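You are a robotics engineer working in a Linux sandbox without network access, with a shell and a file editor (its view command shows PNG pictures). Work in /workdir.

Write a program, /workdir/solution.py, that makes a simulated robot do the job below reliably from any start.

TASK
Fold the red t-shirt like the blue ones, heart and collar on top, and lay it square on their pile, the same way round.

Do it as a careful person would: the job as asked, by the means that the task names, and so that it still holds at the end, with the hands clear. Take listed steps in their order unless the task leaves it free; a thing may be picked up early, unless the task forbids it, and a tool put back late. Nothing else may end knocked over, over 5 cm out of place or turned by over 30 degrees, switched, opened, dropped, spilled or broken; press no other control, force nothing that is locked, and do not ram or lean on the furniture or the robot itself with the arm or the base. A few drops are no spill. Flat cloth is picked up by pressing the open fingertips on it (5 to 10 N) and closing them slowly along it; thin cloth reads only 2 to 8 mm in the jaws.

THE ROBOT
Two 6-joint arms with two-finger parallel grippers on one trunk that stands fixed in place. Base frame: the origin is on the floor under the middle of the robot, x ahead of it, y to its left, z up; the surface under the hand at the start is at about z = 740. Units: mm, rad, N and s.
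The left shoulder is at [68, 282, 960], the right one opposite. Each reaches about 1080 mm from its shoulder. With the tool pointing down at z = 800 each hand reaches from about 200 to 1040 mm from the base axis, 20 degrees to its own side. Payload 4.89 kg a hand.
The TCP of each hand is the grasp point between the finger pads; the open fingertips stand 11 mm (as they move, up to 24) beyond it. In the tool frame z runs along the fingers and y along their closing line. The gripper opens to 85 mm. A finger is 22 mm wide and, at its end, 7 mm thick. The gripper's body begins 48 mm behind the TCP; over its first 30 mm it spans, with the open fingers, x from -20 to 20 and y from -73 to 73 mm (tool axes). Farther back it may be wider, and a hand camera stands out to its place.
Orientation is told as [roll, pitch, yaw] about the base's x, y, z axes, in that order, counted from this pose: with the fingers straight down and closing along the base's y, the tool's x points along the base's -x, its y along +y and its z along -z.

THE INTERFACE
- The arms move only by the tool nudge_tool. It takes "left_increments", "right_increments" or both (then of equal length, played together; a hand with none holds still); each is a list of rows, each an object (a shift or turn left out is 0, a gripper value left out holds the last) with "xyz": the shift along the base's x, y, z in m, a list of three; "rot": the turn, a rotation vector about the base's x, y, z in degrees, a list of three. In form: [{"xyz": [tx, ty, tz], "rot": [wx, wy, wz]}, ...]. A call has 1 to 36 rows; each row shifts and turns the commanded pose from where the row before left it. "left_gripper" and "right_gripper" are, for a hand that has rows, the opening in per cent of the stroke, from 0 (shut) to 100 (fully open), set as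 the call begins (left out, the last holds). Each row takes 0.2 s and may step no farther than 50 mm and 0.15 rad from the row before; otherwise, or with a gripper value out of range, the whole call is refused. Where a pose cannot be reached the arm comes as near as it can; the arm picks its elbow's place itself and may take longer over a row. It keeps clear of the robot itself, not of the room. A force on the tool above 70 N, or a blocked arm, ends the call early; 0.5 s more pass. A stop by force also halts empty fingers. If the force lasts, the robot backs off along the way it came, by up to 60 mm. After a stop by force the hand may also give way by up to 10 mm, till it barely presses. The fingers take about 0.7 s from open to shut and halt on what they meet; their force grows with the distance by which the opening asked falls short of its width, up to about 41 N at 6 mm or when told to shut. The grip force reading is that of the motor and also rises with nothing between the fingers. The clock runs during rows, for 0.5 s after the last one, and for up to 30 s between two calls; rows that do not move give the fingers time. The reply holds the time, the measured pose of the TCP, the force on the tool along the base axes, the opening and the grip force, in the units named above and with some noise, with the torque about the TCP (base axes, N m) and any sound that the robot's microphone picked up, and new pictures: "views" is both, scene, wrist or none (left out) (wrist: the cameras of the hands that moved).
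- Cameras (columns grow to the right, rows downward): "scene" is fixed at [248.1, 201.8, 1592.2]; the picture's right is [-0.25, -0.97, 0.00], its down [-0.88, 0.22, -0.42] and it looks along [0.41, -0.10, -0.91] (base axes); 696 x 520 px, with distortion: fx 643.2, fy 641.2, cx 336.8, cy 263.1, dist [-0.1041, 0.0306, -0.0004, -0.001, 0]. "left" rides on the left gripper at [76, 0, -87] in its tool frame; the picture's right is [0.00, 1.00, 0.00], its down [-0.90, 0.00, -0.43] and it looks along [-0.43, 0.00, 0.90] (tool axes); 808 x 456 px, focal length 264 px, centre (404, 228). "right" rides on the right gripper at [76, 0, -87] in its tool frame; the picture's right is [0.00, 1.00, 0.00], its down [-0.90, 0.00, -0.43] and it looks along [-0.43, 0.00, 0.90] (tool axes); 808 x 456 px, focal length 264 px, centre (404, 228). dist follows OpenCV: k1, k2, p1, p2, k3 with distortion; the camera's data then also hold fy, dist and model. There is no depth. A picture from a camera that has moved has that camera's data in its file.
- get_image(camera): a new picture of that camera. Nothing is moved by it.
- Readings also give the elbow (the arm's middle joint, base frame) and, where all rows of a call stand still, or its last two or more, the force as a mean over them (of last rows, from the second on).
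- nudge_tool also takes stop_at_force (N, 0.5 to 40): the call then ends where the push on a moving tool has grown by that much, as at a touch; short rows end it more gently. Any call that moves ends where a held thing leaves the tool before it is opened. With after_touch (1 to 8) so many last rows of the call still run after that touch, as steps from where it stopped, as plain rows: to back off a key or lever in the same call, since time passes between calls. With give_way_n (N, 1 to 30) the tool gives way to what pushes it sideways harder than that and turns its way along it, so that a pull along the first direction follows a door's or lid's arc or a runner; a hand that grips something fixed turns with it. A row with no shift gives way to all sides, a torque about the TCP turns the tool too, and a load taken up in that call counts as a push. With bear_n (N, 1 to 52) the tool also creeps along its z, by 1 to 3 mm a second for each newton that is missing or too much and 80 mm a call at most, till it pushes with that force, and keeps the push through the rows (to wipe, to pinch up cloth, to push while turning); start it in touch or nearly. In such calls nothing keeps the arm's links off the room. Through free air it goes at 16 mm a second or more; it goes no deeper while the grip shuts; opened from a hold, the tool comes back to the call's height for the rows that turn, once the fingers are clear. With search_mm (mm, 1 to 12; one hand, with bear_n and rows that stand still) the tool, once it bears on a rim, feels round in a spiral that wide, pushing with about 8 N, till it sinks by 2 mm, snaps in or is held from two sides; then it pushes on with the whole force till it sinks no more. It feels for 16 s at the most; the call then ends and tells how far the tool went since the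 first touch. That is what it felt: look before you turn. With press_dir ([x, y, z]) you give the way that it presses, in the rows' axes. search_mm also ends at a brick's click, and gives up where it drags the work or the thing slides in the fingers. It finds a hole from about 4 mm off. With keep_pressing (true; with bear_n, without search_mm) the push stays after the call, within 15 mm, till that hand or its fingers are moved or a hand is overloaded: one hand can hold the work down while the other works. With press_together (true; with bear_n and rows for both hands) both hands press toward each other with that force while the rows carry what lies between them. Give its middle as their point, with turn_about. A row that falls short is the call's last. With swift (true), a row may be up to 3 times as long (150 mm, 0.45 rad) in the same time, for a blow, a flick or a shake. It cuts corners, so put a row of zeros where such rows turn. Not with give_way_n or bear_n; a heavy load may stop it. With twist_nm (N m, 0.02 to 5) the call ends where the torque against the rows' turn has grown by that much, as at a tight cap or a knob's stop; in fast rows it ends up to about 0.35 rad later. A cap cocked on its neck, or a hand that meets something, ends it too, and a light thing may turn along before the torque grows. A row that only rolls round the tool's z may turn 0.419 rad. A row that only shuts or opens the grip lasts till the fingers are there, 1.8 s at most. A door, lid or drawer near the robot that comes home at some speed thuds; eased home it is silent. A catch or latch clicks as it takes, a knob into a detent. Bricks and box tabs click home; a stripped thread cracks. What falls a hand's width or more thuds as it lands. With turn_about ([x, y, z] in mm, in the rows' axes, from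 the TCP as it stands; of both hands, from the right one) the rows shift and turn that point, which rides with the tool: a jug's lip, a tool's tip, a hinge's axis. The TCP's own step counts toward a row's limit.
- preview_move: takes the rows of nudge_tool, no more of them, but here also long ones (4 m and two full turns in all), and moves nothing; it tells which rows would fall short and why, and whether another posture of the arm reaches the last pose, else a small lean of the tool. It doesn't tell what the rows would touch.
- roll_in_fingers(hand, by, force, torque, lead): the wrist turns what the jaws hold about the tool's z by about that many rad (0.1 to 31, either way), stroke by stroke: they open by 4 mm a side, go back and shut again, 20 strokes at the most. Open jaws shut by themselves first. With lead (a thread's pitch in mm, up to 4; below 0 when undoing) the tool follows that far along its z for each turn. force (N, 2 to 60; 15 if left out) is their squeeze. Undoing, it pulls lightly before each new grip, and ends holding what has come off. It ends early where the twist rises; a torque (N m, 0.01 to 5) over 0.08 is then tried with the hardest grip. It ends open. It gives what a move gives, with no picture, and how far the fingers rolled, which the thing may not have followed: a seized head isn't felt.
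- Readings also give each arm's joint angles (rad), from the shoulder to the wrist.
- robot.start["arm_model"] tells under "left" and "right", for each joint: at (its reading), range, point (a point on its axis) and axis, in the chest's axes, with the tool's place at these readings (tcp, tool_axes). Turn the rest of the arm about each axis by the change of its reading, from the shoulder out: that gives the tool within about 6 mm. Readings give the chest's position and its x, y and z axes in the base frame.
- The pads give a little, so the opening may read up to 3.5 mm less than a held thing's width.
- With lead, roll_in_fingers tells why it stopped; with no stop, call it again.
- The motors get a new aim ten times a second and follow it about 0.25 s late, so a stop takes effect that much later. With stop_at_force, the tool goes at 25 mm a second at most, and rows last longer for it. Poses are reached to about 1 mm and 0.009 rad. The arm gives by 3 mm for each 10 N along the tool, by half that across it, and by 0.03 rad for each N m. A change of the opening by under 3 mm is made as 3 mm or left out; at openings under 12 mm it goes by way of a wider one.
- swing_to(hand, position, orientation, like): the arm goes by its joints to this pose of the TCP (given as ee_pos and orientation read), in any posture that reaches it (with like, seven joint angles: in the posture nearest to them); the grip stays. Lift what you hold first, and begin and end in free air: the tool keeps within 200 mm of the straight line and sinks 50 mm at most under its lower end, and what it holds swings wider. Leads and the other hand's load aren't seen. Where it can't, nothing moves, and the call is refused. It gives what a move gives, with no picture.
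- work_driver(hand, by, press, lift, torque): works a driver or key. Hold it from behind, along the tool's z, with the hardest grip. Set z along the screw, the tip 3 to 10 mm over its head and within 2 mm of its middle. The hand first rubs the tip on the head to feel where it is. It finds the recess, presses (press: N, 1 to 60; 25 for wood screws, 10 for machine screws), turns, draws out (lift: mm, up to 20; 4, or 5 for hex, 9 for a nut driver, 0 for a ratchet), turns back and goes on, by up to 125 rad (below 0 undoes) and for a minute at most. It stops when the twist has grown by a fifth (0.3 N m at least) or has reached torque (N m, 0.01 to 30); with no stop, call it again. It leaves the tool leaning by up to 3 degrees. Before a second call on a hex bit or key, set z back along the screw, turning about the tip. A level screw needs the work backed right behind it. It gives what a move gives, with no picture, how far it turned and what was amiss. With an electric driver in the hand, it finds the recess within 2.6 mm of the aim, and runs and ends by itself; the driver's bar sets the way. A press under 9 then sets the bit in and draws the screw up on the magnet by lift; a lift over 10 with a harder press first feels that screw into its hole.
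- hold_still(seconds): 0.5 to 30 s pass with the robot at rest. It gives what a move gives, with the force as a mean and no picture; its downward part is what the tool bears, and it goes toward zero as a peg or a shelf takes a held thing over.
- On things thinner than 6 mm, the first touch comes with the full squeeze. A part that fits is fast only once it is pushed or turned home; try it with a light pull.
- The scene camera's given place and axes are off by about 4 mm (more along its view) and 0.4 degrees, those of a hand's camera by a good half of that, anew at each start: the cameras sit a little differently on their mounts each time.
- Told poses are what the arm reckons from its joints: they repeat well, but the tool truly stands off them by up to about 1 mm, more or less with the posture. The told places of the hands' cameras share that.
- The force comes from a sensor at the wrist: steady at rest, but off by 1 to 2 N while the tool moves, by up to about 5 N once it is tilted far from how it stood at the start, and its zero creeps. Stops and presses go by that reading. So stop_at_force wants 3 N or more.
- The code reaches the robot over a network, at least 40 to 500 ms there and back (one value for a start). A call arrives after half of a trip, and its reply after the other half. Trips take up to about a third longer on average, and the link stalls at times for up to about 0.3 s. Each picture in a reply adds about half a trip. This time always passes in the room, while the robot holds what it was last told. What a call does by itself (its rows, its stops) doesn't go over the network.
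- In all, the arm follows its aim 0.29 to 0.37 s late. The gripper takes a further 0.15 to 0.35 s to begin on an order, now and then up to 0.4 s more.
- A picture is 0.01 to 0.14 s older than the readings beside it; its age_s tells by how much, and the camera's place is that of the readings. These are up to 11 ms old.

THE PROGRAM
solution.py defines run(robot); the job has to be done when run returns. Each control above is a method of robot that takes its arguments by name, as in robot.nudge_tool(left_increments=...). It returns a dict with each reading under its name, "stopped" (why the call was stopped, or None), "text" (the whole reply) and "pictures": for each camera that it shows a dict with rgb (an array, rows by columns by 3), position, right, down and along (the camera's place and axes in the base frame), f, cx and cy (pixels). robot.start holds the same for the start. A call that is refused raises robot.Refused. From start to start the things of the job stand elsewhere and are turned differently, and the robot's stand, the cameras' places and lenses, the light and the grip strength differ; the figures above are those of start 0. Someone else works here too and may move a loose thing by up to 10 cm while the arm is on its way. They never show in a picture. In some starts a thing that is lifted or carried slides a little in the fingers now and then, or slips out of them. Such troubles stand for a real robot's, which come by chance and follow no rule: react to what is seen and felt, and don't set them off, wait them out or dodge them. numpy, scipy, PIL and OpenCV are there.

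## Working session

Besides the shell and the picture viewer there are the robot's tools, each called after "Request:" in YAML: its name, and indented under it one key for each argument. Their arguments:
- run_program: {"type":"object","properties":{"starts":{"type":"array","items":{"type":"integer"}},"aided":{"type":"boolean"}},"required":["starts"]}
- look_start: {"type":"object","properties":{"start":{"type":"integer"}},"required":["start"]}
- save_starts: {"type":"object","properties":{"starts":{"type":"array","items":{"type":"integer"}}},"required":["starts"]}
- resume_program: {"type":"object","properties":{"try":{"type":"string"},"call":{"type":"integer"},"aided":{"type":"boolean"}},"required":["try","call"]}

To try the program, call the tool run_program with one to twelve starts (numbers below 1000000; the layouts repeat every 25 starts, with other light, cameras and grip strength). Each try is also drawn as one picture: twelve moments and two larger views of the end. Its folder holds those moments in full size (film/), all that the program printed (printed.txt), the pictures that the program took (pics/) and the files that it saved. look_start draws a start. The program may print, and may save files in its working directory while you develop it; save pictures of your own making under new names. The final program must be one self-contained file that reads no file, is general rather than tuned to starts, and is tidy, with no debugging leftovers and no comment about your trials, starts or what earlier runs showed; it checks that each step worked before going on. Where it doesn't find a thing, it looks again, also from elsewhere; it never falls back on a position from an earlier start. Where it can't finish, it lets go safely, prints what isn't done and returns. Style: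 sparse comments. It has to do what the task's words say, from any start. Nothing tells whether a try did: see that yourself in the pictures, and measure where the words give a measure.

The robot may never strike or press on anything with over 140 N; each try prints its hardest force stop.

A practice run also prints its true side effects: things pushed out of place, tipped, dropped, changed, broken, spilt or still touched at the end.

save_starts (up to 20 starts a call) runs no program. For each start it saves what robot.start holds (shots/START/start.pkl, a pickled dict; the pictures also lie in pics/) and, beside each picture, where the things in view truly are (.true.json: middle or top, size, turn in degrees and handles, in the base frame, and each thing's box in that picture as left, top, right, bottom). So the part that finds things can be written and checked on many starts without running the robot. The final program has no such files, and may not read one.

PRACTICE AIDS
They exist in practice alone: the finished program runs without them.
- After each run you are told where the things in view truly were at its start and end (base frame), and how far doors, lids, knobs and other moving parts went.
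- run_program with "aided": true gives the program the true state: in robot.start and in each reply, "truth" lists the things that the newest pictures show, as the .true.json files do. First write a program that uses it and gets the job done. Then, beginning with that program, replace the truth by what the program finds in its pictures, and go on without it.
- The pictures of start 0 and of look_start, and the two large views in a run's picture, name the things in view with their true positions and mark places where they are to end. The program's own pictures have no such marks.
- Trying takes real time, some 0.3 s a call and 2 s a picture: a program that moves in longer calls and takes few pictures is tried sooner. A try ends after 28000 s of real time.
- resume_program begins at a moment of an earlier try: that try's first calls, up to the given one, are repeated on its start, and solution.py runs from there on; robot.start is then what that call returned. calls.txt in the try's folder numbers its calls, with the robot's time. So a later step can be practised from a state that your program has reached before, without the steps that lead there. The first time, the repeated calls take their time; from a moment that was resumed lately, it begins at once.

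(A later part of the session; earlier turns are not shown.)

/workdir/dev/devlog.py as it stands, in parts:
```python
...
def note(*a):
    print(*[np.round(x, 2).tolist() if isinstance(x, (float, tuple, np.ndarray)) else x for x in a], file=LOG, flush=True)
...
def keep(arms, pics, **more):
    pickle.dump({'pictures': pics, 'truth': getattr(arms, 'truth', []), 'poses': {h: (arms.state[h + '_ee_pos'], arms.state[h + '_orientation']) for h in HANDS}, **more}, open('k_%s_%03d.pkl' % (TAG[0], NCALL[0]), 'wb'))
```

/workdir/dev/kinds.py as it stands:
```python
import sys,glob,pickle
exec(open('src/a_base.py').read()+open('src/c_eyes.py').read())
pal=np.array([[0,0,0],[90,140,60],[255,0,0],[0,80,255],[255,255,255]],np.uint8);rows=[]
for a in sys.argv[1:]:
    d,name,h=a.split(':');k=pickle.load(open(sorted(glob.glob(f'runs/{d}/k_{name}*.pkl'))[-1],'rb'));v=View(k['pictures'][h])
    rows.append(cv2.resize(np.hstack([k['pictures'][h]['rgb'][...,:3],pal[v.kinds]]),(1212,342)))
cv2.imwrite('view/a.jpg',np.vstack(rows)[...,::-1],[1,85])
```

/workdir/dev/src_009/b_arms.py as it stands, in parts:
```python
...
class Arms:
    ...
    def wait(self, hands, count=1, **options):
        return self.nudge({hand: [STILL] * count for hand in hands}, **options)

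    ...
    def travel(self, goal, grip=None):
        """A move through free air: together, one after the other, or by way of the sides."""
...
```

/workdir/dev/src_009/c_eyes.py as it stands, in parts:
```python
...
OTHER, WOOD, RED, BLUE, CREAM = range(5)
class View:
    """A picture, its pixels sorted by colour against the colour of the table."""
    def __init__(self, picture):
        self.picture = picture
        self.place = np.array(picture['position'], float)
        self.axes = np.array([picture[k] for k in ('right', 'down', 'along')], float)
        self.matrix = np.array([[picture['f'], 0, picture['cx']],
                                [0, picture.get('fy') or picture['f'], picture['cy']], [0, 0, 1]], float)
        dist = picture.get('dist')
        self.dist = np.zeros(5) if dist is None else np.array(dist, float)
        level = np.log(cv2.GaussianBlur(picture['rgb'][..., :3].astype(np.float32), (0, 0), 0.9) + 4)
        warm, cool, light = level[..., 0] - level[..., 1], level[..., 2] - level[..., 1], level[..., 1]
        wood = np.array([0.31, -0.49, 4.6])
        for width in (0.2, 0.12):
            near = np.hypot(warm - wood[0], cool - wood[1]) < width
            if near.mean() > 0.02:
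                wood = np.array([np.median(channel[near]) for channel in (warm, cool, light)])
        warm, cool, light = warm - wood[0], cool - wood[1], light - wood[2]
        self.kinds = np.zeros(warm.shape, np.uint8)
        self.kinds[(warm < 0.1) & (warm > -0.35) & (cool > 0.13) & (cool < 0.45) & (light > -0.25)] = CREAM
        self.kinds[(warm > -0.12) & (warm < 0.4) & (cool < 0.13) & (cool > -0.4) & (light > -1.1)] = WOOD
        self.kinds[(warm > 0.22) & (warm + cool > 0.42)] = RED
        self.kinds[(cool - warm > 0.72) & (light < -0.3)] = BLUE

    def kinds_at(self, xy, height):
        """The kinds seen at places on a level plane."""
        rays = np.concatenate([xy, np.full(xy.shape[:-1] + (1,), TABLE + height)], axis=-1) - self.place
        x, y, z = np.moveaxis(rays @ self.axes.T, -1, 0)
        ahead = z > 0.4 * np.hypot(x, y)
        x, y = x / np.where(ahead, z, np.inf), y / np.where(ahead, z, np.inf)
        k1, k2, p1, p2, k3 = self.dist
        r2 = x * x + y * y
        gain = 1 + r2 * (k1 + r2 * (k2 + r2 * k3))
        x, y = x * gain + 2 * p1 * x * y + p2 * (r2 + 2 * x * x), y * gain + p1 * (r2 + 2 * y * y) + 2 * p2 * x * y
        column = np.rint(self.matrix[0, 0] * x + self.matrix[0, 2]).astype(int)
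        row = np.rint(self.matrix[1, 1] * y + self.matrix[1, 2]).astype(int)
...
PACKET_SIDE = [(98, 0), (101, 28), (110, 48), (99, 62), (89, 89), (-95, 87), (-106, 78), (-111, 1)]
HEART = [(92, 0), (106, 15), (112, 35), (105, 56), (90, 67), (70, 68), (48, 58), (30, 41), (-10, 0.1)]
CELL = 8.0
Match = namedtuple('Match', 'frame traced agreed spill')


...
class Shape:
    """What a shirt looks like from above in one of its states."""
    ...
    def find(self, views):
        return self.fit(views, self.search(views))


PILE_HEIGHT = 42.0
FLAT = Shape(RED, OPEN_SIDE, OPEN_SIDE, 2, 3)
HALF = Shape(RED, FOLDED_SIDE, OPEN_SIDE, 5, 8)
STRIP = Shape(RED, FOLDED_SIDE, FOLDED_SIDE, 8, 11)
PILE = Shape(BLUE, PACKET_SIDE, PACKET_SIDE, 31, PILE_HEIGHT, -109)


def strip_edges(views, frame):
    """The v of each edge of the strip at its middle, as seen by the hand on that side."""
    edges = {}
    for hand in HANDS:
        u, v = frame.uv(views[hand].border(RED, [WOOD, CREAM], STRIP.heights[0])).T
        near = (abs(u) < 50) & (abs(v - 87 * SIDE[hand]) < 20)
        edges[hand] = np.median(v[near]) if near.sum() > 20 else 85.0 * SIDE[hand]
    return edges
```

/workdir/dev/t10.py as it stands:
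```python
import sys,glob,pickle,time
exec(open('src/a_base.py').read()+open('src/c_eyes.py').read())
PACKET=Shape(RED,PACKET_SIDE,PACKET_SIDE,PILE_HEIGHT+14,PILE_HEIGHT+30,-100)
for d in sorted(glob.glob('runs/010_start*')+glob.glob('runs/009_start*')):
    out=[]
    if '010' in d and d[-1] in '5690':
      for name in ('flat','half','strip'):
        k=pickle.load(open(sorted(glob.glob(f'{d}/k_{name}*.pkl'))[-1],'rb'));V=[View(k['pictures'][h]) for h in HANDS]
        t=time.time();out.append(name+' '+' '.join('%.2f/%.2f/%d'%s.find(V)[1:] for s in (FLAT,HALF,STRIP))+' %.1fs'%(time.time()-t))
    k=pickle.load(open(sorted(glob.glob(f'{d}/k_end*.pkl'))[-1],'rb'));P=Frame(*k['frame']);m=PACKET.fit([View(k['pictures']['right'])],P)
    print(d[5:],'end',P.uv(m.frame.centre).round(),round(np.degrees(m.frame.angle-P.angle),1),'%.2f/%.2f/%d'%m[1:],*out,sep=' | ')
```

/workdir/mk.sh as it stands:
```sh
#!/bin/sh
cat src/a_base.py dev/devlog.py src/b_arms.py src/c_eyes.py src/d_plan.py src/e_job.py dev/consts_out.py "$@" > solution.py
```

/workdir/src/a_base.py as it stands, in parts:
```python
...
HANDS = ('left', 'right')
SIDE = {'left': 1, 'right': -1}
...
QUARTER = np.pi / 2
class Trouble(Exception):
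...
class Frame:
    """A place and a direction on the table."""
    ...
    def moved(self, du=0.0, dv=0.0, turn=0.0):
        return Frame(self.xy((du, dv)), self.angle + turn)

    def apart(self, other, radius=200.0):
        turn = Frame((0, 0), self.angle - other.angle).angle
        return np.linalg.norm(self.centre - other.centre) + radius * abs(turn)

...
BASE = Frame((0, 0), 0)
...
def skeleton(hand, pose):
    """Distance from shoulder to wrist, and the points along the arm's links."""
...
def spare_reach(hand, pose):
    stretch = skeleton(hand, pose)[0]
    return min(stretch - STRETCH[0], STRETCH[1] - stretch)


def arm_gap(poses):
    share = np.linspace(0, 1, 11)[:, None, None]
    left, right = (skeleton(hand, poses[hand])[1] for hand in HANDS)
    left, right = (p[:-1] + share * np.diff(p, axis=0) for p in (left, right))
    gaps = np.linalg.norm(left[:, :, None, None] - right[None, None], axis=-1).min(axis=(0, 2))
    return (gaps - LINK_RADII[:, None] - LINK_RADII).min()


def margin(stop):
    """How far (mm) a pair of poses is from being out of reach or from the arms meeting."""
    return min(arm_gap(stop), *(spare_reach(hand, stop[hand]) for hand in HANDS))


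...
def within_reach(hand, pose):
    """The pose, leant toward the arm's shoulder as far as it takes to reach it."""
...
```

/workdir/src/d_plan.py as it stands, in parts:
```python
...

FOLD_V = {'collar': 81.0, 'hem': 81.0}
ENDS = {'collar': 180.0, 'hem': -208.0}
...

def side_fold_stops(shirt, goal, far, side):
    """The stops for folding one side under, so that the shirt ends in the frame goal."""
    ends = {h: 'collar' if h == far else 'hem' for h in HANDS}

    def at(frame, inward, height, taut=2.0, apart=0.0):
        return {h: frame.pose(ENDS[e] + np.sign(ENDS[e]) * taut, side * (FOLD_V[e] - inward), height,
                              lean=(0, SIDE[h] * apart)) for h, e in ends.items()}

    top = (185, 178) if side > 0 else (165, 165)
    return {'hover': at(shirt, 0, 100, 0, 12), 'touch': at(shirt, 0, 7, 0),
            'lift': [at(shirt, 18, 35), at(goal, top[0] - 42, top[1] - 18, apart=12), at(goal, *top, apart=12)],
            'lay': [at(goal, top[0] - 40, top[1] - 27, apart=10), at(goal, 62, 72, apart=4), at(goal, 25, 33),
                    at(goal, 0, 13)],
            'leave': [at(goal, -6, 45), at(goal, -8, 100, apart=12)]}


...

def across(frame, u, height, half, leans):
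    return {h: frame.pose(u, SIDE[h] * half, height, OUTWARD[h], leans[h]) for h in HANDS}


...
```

View /workdir/view/a.jpg

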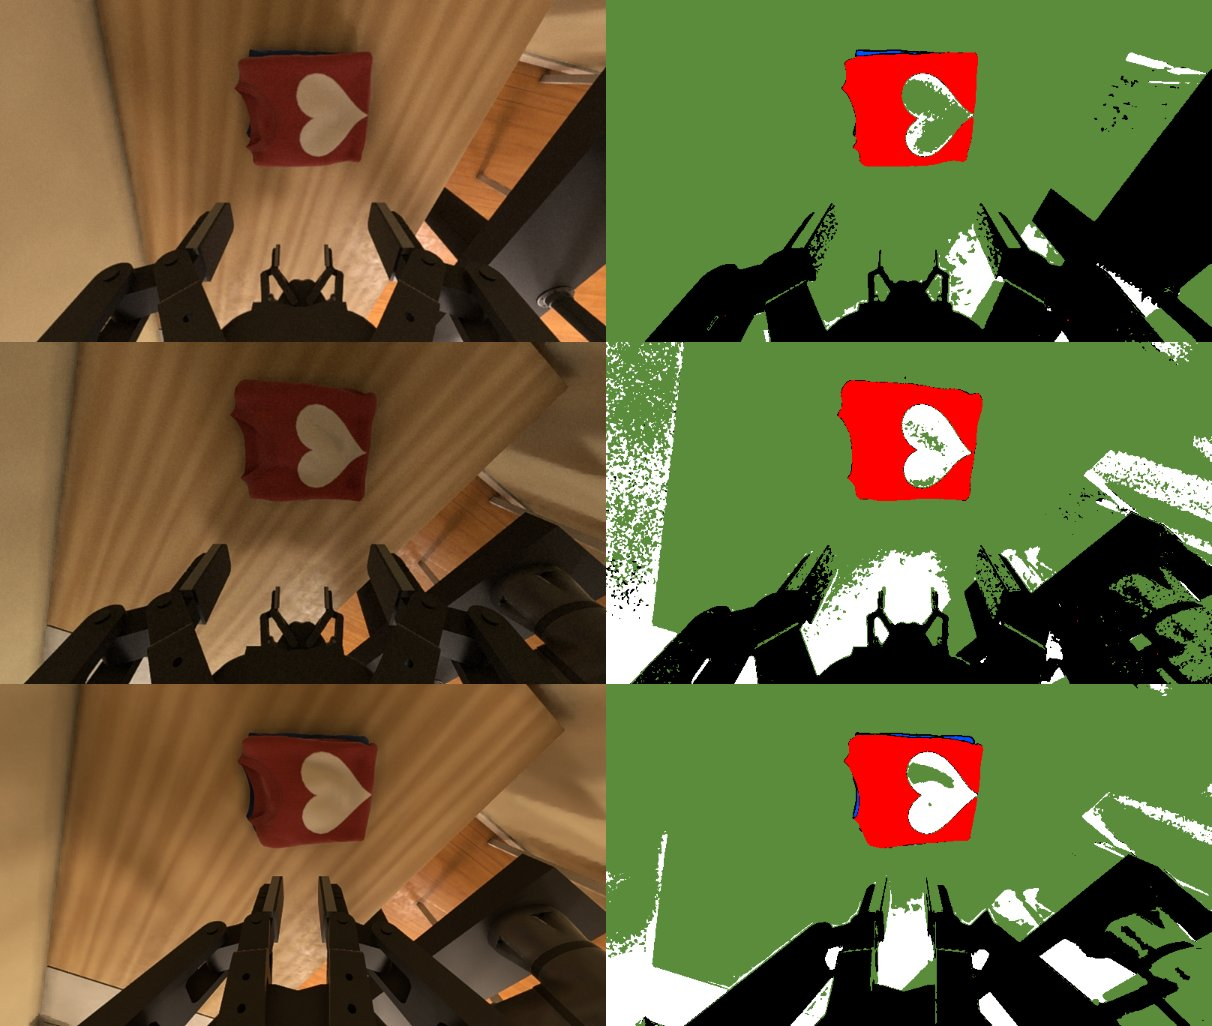

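```bash
cd /workdir && cp -r src dev/src_010 && python - <<'E'
p='src/c_eyes.py'; s=open(p).read()
s=s.replace("""        self.kinds[(cool - warm > 0.72) & (light < -0.3)] = BLUE
""","""        self.kinds[(cool - warm > 0.72) & (light < -0.3)] = BLUE
        self.kinds[self.enclosed()] = CREAM

    def enclosed(self):
        \"\"\"Pale patches with cloth round them: in the shade, a heart has the colour of the table.\"\"\"
        pale = np.isin(self.kinds, (WOOD, CREAM))
        disc = cv2.getStructuringElement(cv2.MORPH_ELLIPSE, (15, 15))
        count, patches = cv2.connectedComponents(cv2.morphologyEx(pale.astype(np.uint8), cv2.MORPH_OPEN, disc))
        grown = cv2.dilate(patches.astype(np.float32), disc).astype(int)
        rim = (grown > 0) & (patches == 0)
        cloth = np.bincount(grown[rim], np.isin(self.kinds[rim], (RED, BLUE)), count)
        return (cloth > 0.6 * np.bincount(grown[rim], minlength=count))[grown] & pale
""")
s=s.replace("""PILE = Shape(BLUE, PACKET_SIDE, PACKET_SIDE, 31, PILE_HEIGHT, -109)
""","""PILE = Shape(BLUE, PACKET_SIDE, PACKET_SIDE, 31, PILE_HEIGHT, -109)
PACKET = Shape(RED, PACKET_SIDE, PACKET_SIDE, PILE_HEIGHT + 14, PILE_HEIGHT + 30, -100)
""")
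open(p,'w').write(s)
E
python dev/t10.py | cut -c1-260; cat dev/t9.py | head -30; python dev/kinds.py 010_start33:end:right 010_start45:touch3:right 010_start46:touch3:left 010_start33:over:right
```

```text
009_start10 | end | [-10.   0.] | -2.2 | 0.86/1.00/0
009_start13 | end | [2. 5.] | 0.4 | 0.84/0.96/0
009_start14 | end | [ 2. -1.] | 0.6 | 1.00/0.99/0
009_start15 | end | [-5.  1.] | 0.8 | 0.88/0.98/0
009_start20 | end | [-3.  7.] | 2.5 | 0.86/0.98/0
009_start22 | end | [-3.  2.] | -2.0 | 0.88/0.98/0
009_start24 | end | [-7. -1.] | -1.6 | 0.85/1.00/0
009_start3 | end | [-7. -0.] | -1.2 | 0.83/0.99/960
009_start4 | end | [-7.  5.] | -4.2 | 0.86/1.00/320
009_start6 | end | [-5.  0.] | -1.2 | 0.97/1.00/0
009_start7 | end | [-3. -8.] | -5.9 | 0.81/1.00/320
009_start8 | end | [-7. -6.] | -5.6 | 0.88/1.00/448
010_start26 | end | [-3. -2.] | 2.1 | 0.86/1.00/448 | flat 1.00/1.00/0 0.81/1.00/29504 0.42/0.62/61952 0.9s | half 0.70/0.73/0 1.00/1.00/0 0.76/1.00/32000 0.8s | strip 0.39/0.49/0 0.64/0.66/0 0.76/1.00/0 0.8s
010_start28 | end | [-3. -2.] | 1.3 | 0.86/1.00/0
010_start29 | end | [ 1. -4.] | -2.6 | 0.86/0.96/0 | flat 1.00/1.00/0 0.80/1.00/31296 0.53/1.00/62272 0.8s | half 0.70/0.72/0 1.00/1.00/0 0.76/1.00/32064 0.8s | strip 0.39/0.49/0 0.66/0.65/0 0.87/1.00/576 0.9s
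010_start31 | end | [-4.  0.] | -2.5 | 0.92/1.00/0
010_start32 | end | [ 3. -1.] | 2.5 | 0.81/1.00/0
010_start33 | end | [ 3. 12.] | 3.4 | 0.93/1.00/0
010_start35 | end | [-5.  2.] | -0.5 | 0.89/0.95/0 | flat 1.00/1.00/0 0.80/1.00/32000 0.43/0.37/64576 0.9s | half 0.69/0.73/64 1.00/1.00/0 0.77/1.00/32768 0.8s | strip 0.40/0.49/0 0.65/0.64/0 0.82/1.00/192 0.8s
010_start39 | end | [-9. -0.] | 0.9 | 0.91/0.99/0 | flat 1.00/1.00/0 0.80/1.00/30976 0.35/0.85/61120 0.8s | half 0.70/0.73/0 1.00/1.00/0 0.77/1.00/30720 0.9s | strip 0.39/0.47/0 0.65/0.65/0 0.82/1.00/384 0.9s
010_start40 | end | [2. 0.] | 0.1 | 0.79/0.97/0 | flat 1.00/1.00/0 0.80/1.00/31232 0.53/1.00/63360 0.9s | half 0.68/0.71/0 1.00/1.00/0 0.77/1.00/30592 0.8s | strip 0.39/0.48/0 0.65/0.64/64 0.85/1.00/256 0.8s
010_start45 | end | [ 3. -2.] | -1.0 | 0.92/1.00/0 | flat 1.00/1.00/64 0.80/1.00/32128 0.54/1.00/63232 0.8s | half 0.69/0.72/0 1.00/1.00/0 0.77/1.00/31872 0.8s | strip 0.39/0.48/0 0.66/0.64/0 0.88/1.00/0 0.8s
010_start46 | end | [-4.  6.] | 4.2 | 0.77/0.99/1152 | flat 1.00/1.00/0 0.79/1.00/32448 0.37/0.68/66112 0.9s | half 0.70/0.74/0 1.00/1.00/0 0.77/1.00/32000 0.8s | strip 0.40/0.49/0 0.64/0.65/0 0.80/1.00/64 0.8s
010_start47 | end | [-1. -4.] | -0.9 | 0.92/1.00/0
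import sys,glob,pickle,time;sys.path.insert(0,'/workdir/dev')
from layouts import *
t=time.time()
exec(open('src/a_base.py').read()+open('src/c_eyes.py').read());print('load',time.time()-t)
def fm(m,T): return '%4.0f %4.0f %5.1f t%.2f a%.2f s%-5d'%(*T.uv(m.frame.centre),np.degrees(Frame((0,0),m.frame.angle-T.angle).angle),m.traced,m.agreed,m.spill)
t=time.time()
for n in range(25):
    s=pickle.load(open(f'shots/{n}/start.pkl','rb'));F,P=[Frame(*x) for x in layout(n)[:2]];vs=[View(p) for p in s['pictures'].values()]
    print(n,fm(FLAT.find(vs),F),'|',fm(PILE.find(vs),P))
print((time.time()-t)/25)
for d in sorted(glob.glob('runs/008_*')):
    n=int(d.split('start')[1]);F,P=[Frame(*x) for x in layout(n)[:2]]
    L=lambda k,cs=('left','right'):[View(p) for c,p in pickle.load(open(d+f'/k_{k}.pkl','rb'))['pictures'].items() if c in cs]
    h=HALF.find(L('half'));st=STRIP.find(L('strip'))
    print(n,fm(FLAT.find(L('flat')),F),'|',fm(FLAT.fit(L('f1hover'),F),F),'| H',fm(h,h.frame)[15:],fm(HALF.fit(L('f2hover'),h.frame),h.frame),'| S',fm(st,st.frame)[15:],fm(STRIP.fit(L('f3hover'),st.frame),st.frame),'| P',fm(PILE.find(L('pile',['right'])),P),fm(PILE.find(L('f3over',['right'])),P))
```

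View /workdir/view/a.jpg

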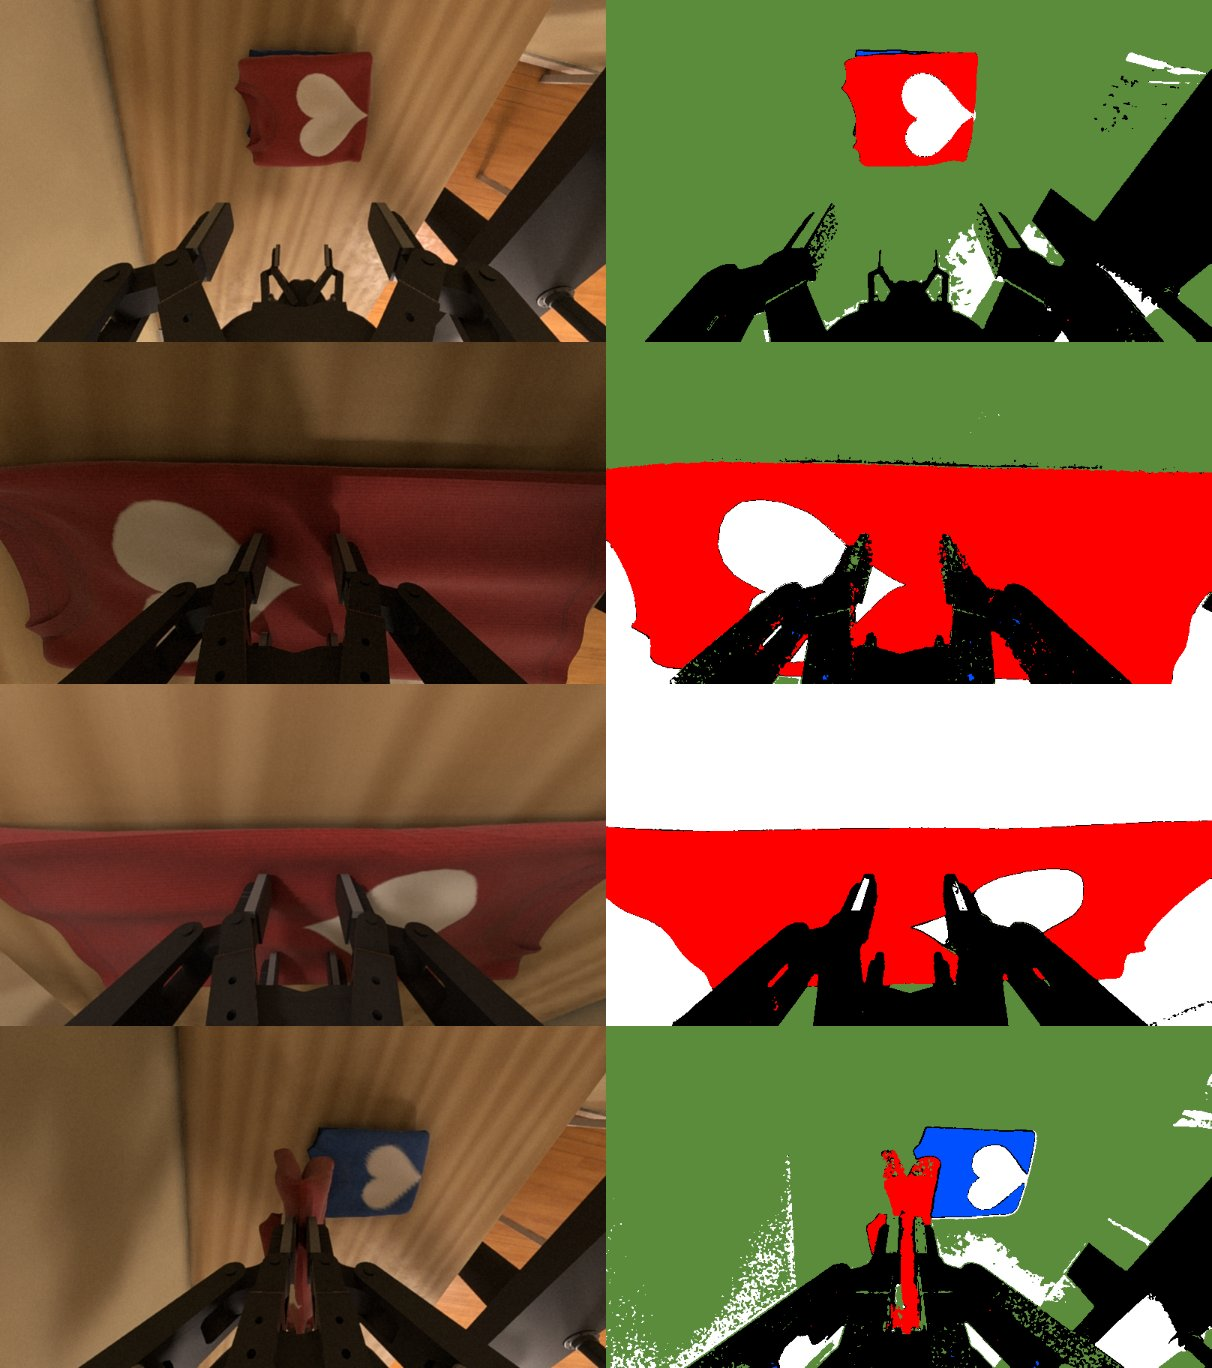

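```bash
cd /workdir && python - <<'E'
p='src/c_eyes.py'; s=open(p).read()
s=s.replace("""count)
        return (cloth > 0.6""","""count)
        cloth[patches[[0, -1]]] = cloth[patches[:, [0, -1]]] = 0
        return (cloth > 0.6""")
s=s.replace('''def strip_edges(views, frame):''','''def recognised(match, traced=0.55):
    return match.traced > traced and match.agreed > 0.75


def shirt_state(views):
    """The most folded shape that the shirt lies within, and its frame."""
    for shape in (STRIP, HALF, FLAT):
        match = shape.find(views)
        note('state', shape.heights, match.frame, match[1:])  #DEV
        if recognised(match) and (match.spill < STRAY or shape is FLAT):
            return shape, match.frame
    return None, match.frame


def strip_edges(views, frame):''')
s=s.replace("CELL = 8.0\n","CELL = 8.0\nSTRAY = 2000.0\n")
open(p,'w').write(s)

p='src/d_plan.py'; s=open(p).read()
a=s.index("FOLD_V ="); b=s.index("def side_fold_stops")
s=s[:a]+'''FOLD_V = {'collar': 84.0, 'hem': 86.0}
ENDS = {'collar': 180.0, 'hem': -208.0}
CROSS_U = -12.0
INSET = {'left': 52.0, 'right': 44.0}
TAUT = 3.0
TWIST = {'left': 20.0, 'right': 20.0}
OUTWARD = {'left': -QUARTER, 'right': QUARTER}
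# The fold's way onto the pile: u, height over the pile, share of the twist that is left.
LAYING = [(120, 242, 1), (120, 229, 1), (94, 204, 1), (32, 148, 1), (-22, 92, 0.6), (-74, 45, 0.15), (-100, 20, 0)]


'''+s[b:]
a=s.index("def across("); 
s=s[:a]+'''class CrossFold:
    """How the two hands hold the strip across its middle.

    Turning the hands outward after the pinch keeps the hanging flaps from opening.
    """

    def __init__(self, strip, edges, wall):
        self.line = strip.moved(CROSS_U, (edges['left'] + edges['right']) / 2)
        self.v = {h: SIDE[h] * ((edges['left'] - edges['right']) / 2 - INSET[h]) for h in HANDS}
        self.wall = wall
        for right in np.arange(TWIST['right'], -21, -2.5):
            for left in np.arange(max(right, 0), 41, 2.5):
                self.leans = {'left': left, 'right': right}
                if min(margin(self.pinching(height)) for height in (0, 60)) >= 0:
                    return
        raise Trouble('the middle of the shirt is out of reach')

    def pinching(self, height, apart=0.0):
        return {h: self.line.pose(0, self.v[h] + SIDE[h] * apart, height, OUTWARD[h], (0, self.leans[h]))
                for h in HANDS}

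    def hanging(self, frame, height, twist=1.0):
        """The hands lean as near to the twist as their reach, each other and the wall allow."""
        stop = {}
        for hand, sideways in (('right', np.arange(-35, 31, 2.5)), ('left', np.arange(0, 66, 2.5))):
            wanted = self.leans[hand] + SIDE[hand] * TWIST[hand] * twist
            leans = [(back, side) for back in range(-65, 1, 5) for side in sideways
                     if np.prod(np.cos(np.radians([back, side]))) > (0.4 if height > 150 else 0.55)]
            most = -np.inf
            for lean in sorted(leans, key=lambda lean: 3 * abs(lean[1] - wanted) - lean[0]):
                pose = frame.pose(0, self.v[hand] + SIDE[hand] * TAUT, height, OUTWARD[hand], lean)
                spare = spare_reach(hand, pose)
                if spare > most:
                    spare = min(spare, arm_gap({**stop, hand: pose}) if hand == 'left'
                                else skeleton(hand, pose)[1][2:, 1].min() - self.wall)
                if spare > most:
                    most, stop[hand] = spare, pose
                if spare >= 0:
                    break
        return stop

    def carrying(self, start, end):
        shares = np.linspace(0, 1, int(start.apart(end) // 90) + 2)[1:]
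        turn = Frame((0, 0), end.angle - start.angle).angle
        return [self.hanging(Frame(start.centre + k * (end.centre - start.centre), start.angle + k * turn),
                             PILE_HEIGHT + LAYING[0][1]) for k in shares]

    def laying(self, pile, way):
        return [self.hanging(pile.moved(u), PILE_HEIGHT + height, twist) for u, height, twist in way]

    def pile_shift(self, pile):
        """How far the pile has to come, along one of its edges, for the left hand to reach over it."""
        for length in range(0, 201, 10):
            for shift in ((-length, 0), (0, length)):
                if margin(self.laying(pile.moved(*shift), LAYING[:1])[0]) >= 0:
                    return np.array(shift, float)
        raise Trouble('the pile is out of reach')


'''
open(p,'w').write(s)
E
cat > src/e_job.py <<'E'
# ---------------------------------------------------------------- the job

LOOKOUTS = [{'left': (600, 300), 'right': (600, -60)}, {'left': (720, 60), 'right': (620, -420)},
            {'left': (480, 120), 'right': (480, -300)}]


class Job:
    def __init__(self, robot):
        self.arms = Arms(robot)
        self.first_views = [View(picture) for picture in robot.start['pictures'].values()]
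        self.undone = 'the shirt is not folded'
        self.pile = self.pile_home = self.checked = None

    def views(self, hands=HANDS, cameras='wrist'):
        pictures = self.arms.wait(hands, views=cameras)['pictures']
        keep(self.arms, pictures)  #DEV
        return {name: View(picture) for name, picture in pictures.items()}

    def look_around(self):
        for lookout in LOOKOUTS:
            self.arms.travel({h: within_reach(h, BASE.pose(*lookout[h], 330, OUTWARD[h])) for h in HANDS})
            yield list(self.views(cameras='both').values())

    def find_pile(self, views, traced):
        for views in chain([views], self.look_around()):
            match = PILE.find(views)
            note('pile', match.frame, match[1:])  #DEV
            if recognised(match, traced):
                return match.frame
        raise Trouble('the pile was not found')

    def view_pile(self):
        self.arms.travel({'left': BASE.pose(560, 260, 240, OUTWARD['left']),
                          'right': within_reach('right', self.pile.pose(0, 25, 290, OUTWARD['right']))})
        return list(self.views(['right']).values())

    def view_shirt(self, frame):
        square = Frame(frame.centre, np.clip(frame.angle, -0.7, 0.7))
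        self.arms.travel({h: within_reach(h, square.pose(0, 115 * SIDE[h], 260, OUTWARD[h])) for h in HANDS}, grip=45)
        return self.views()

    def find_shirt(self, guess):
        elsewhere = self.look_around()
        while True:
            views = self.view_shirt(guess)
            shape, frame = shirt_state(list(views.values()))
            if shape and np.linalg.norm(frame.centre - guess.centre) < 60:
                return shape, frame, views
            ...
E
echo
```

```text
(no output)
```

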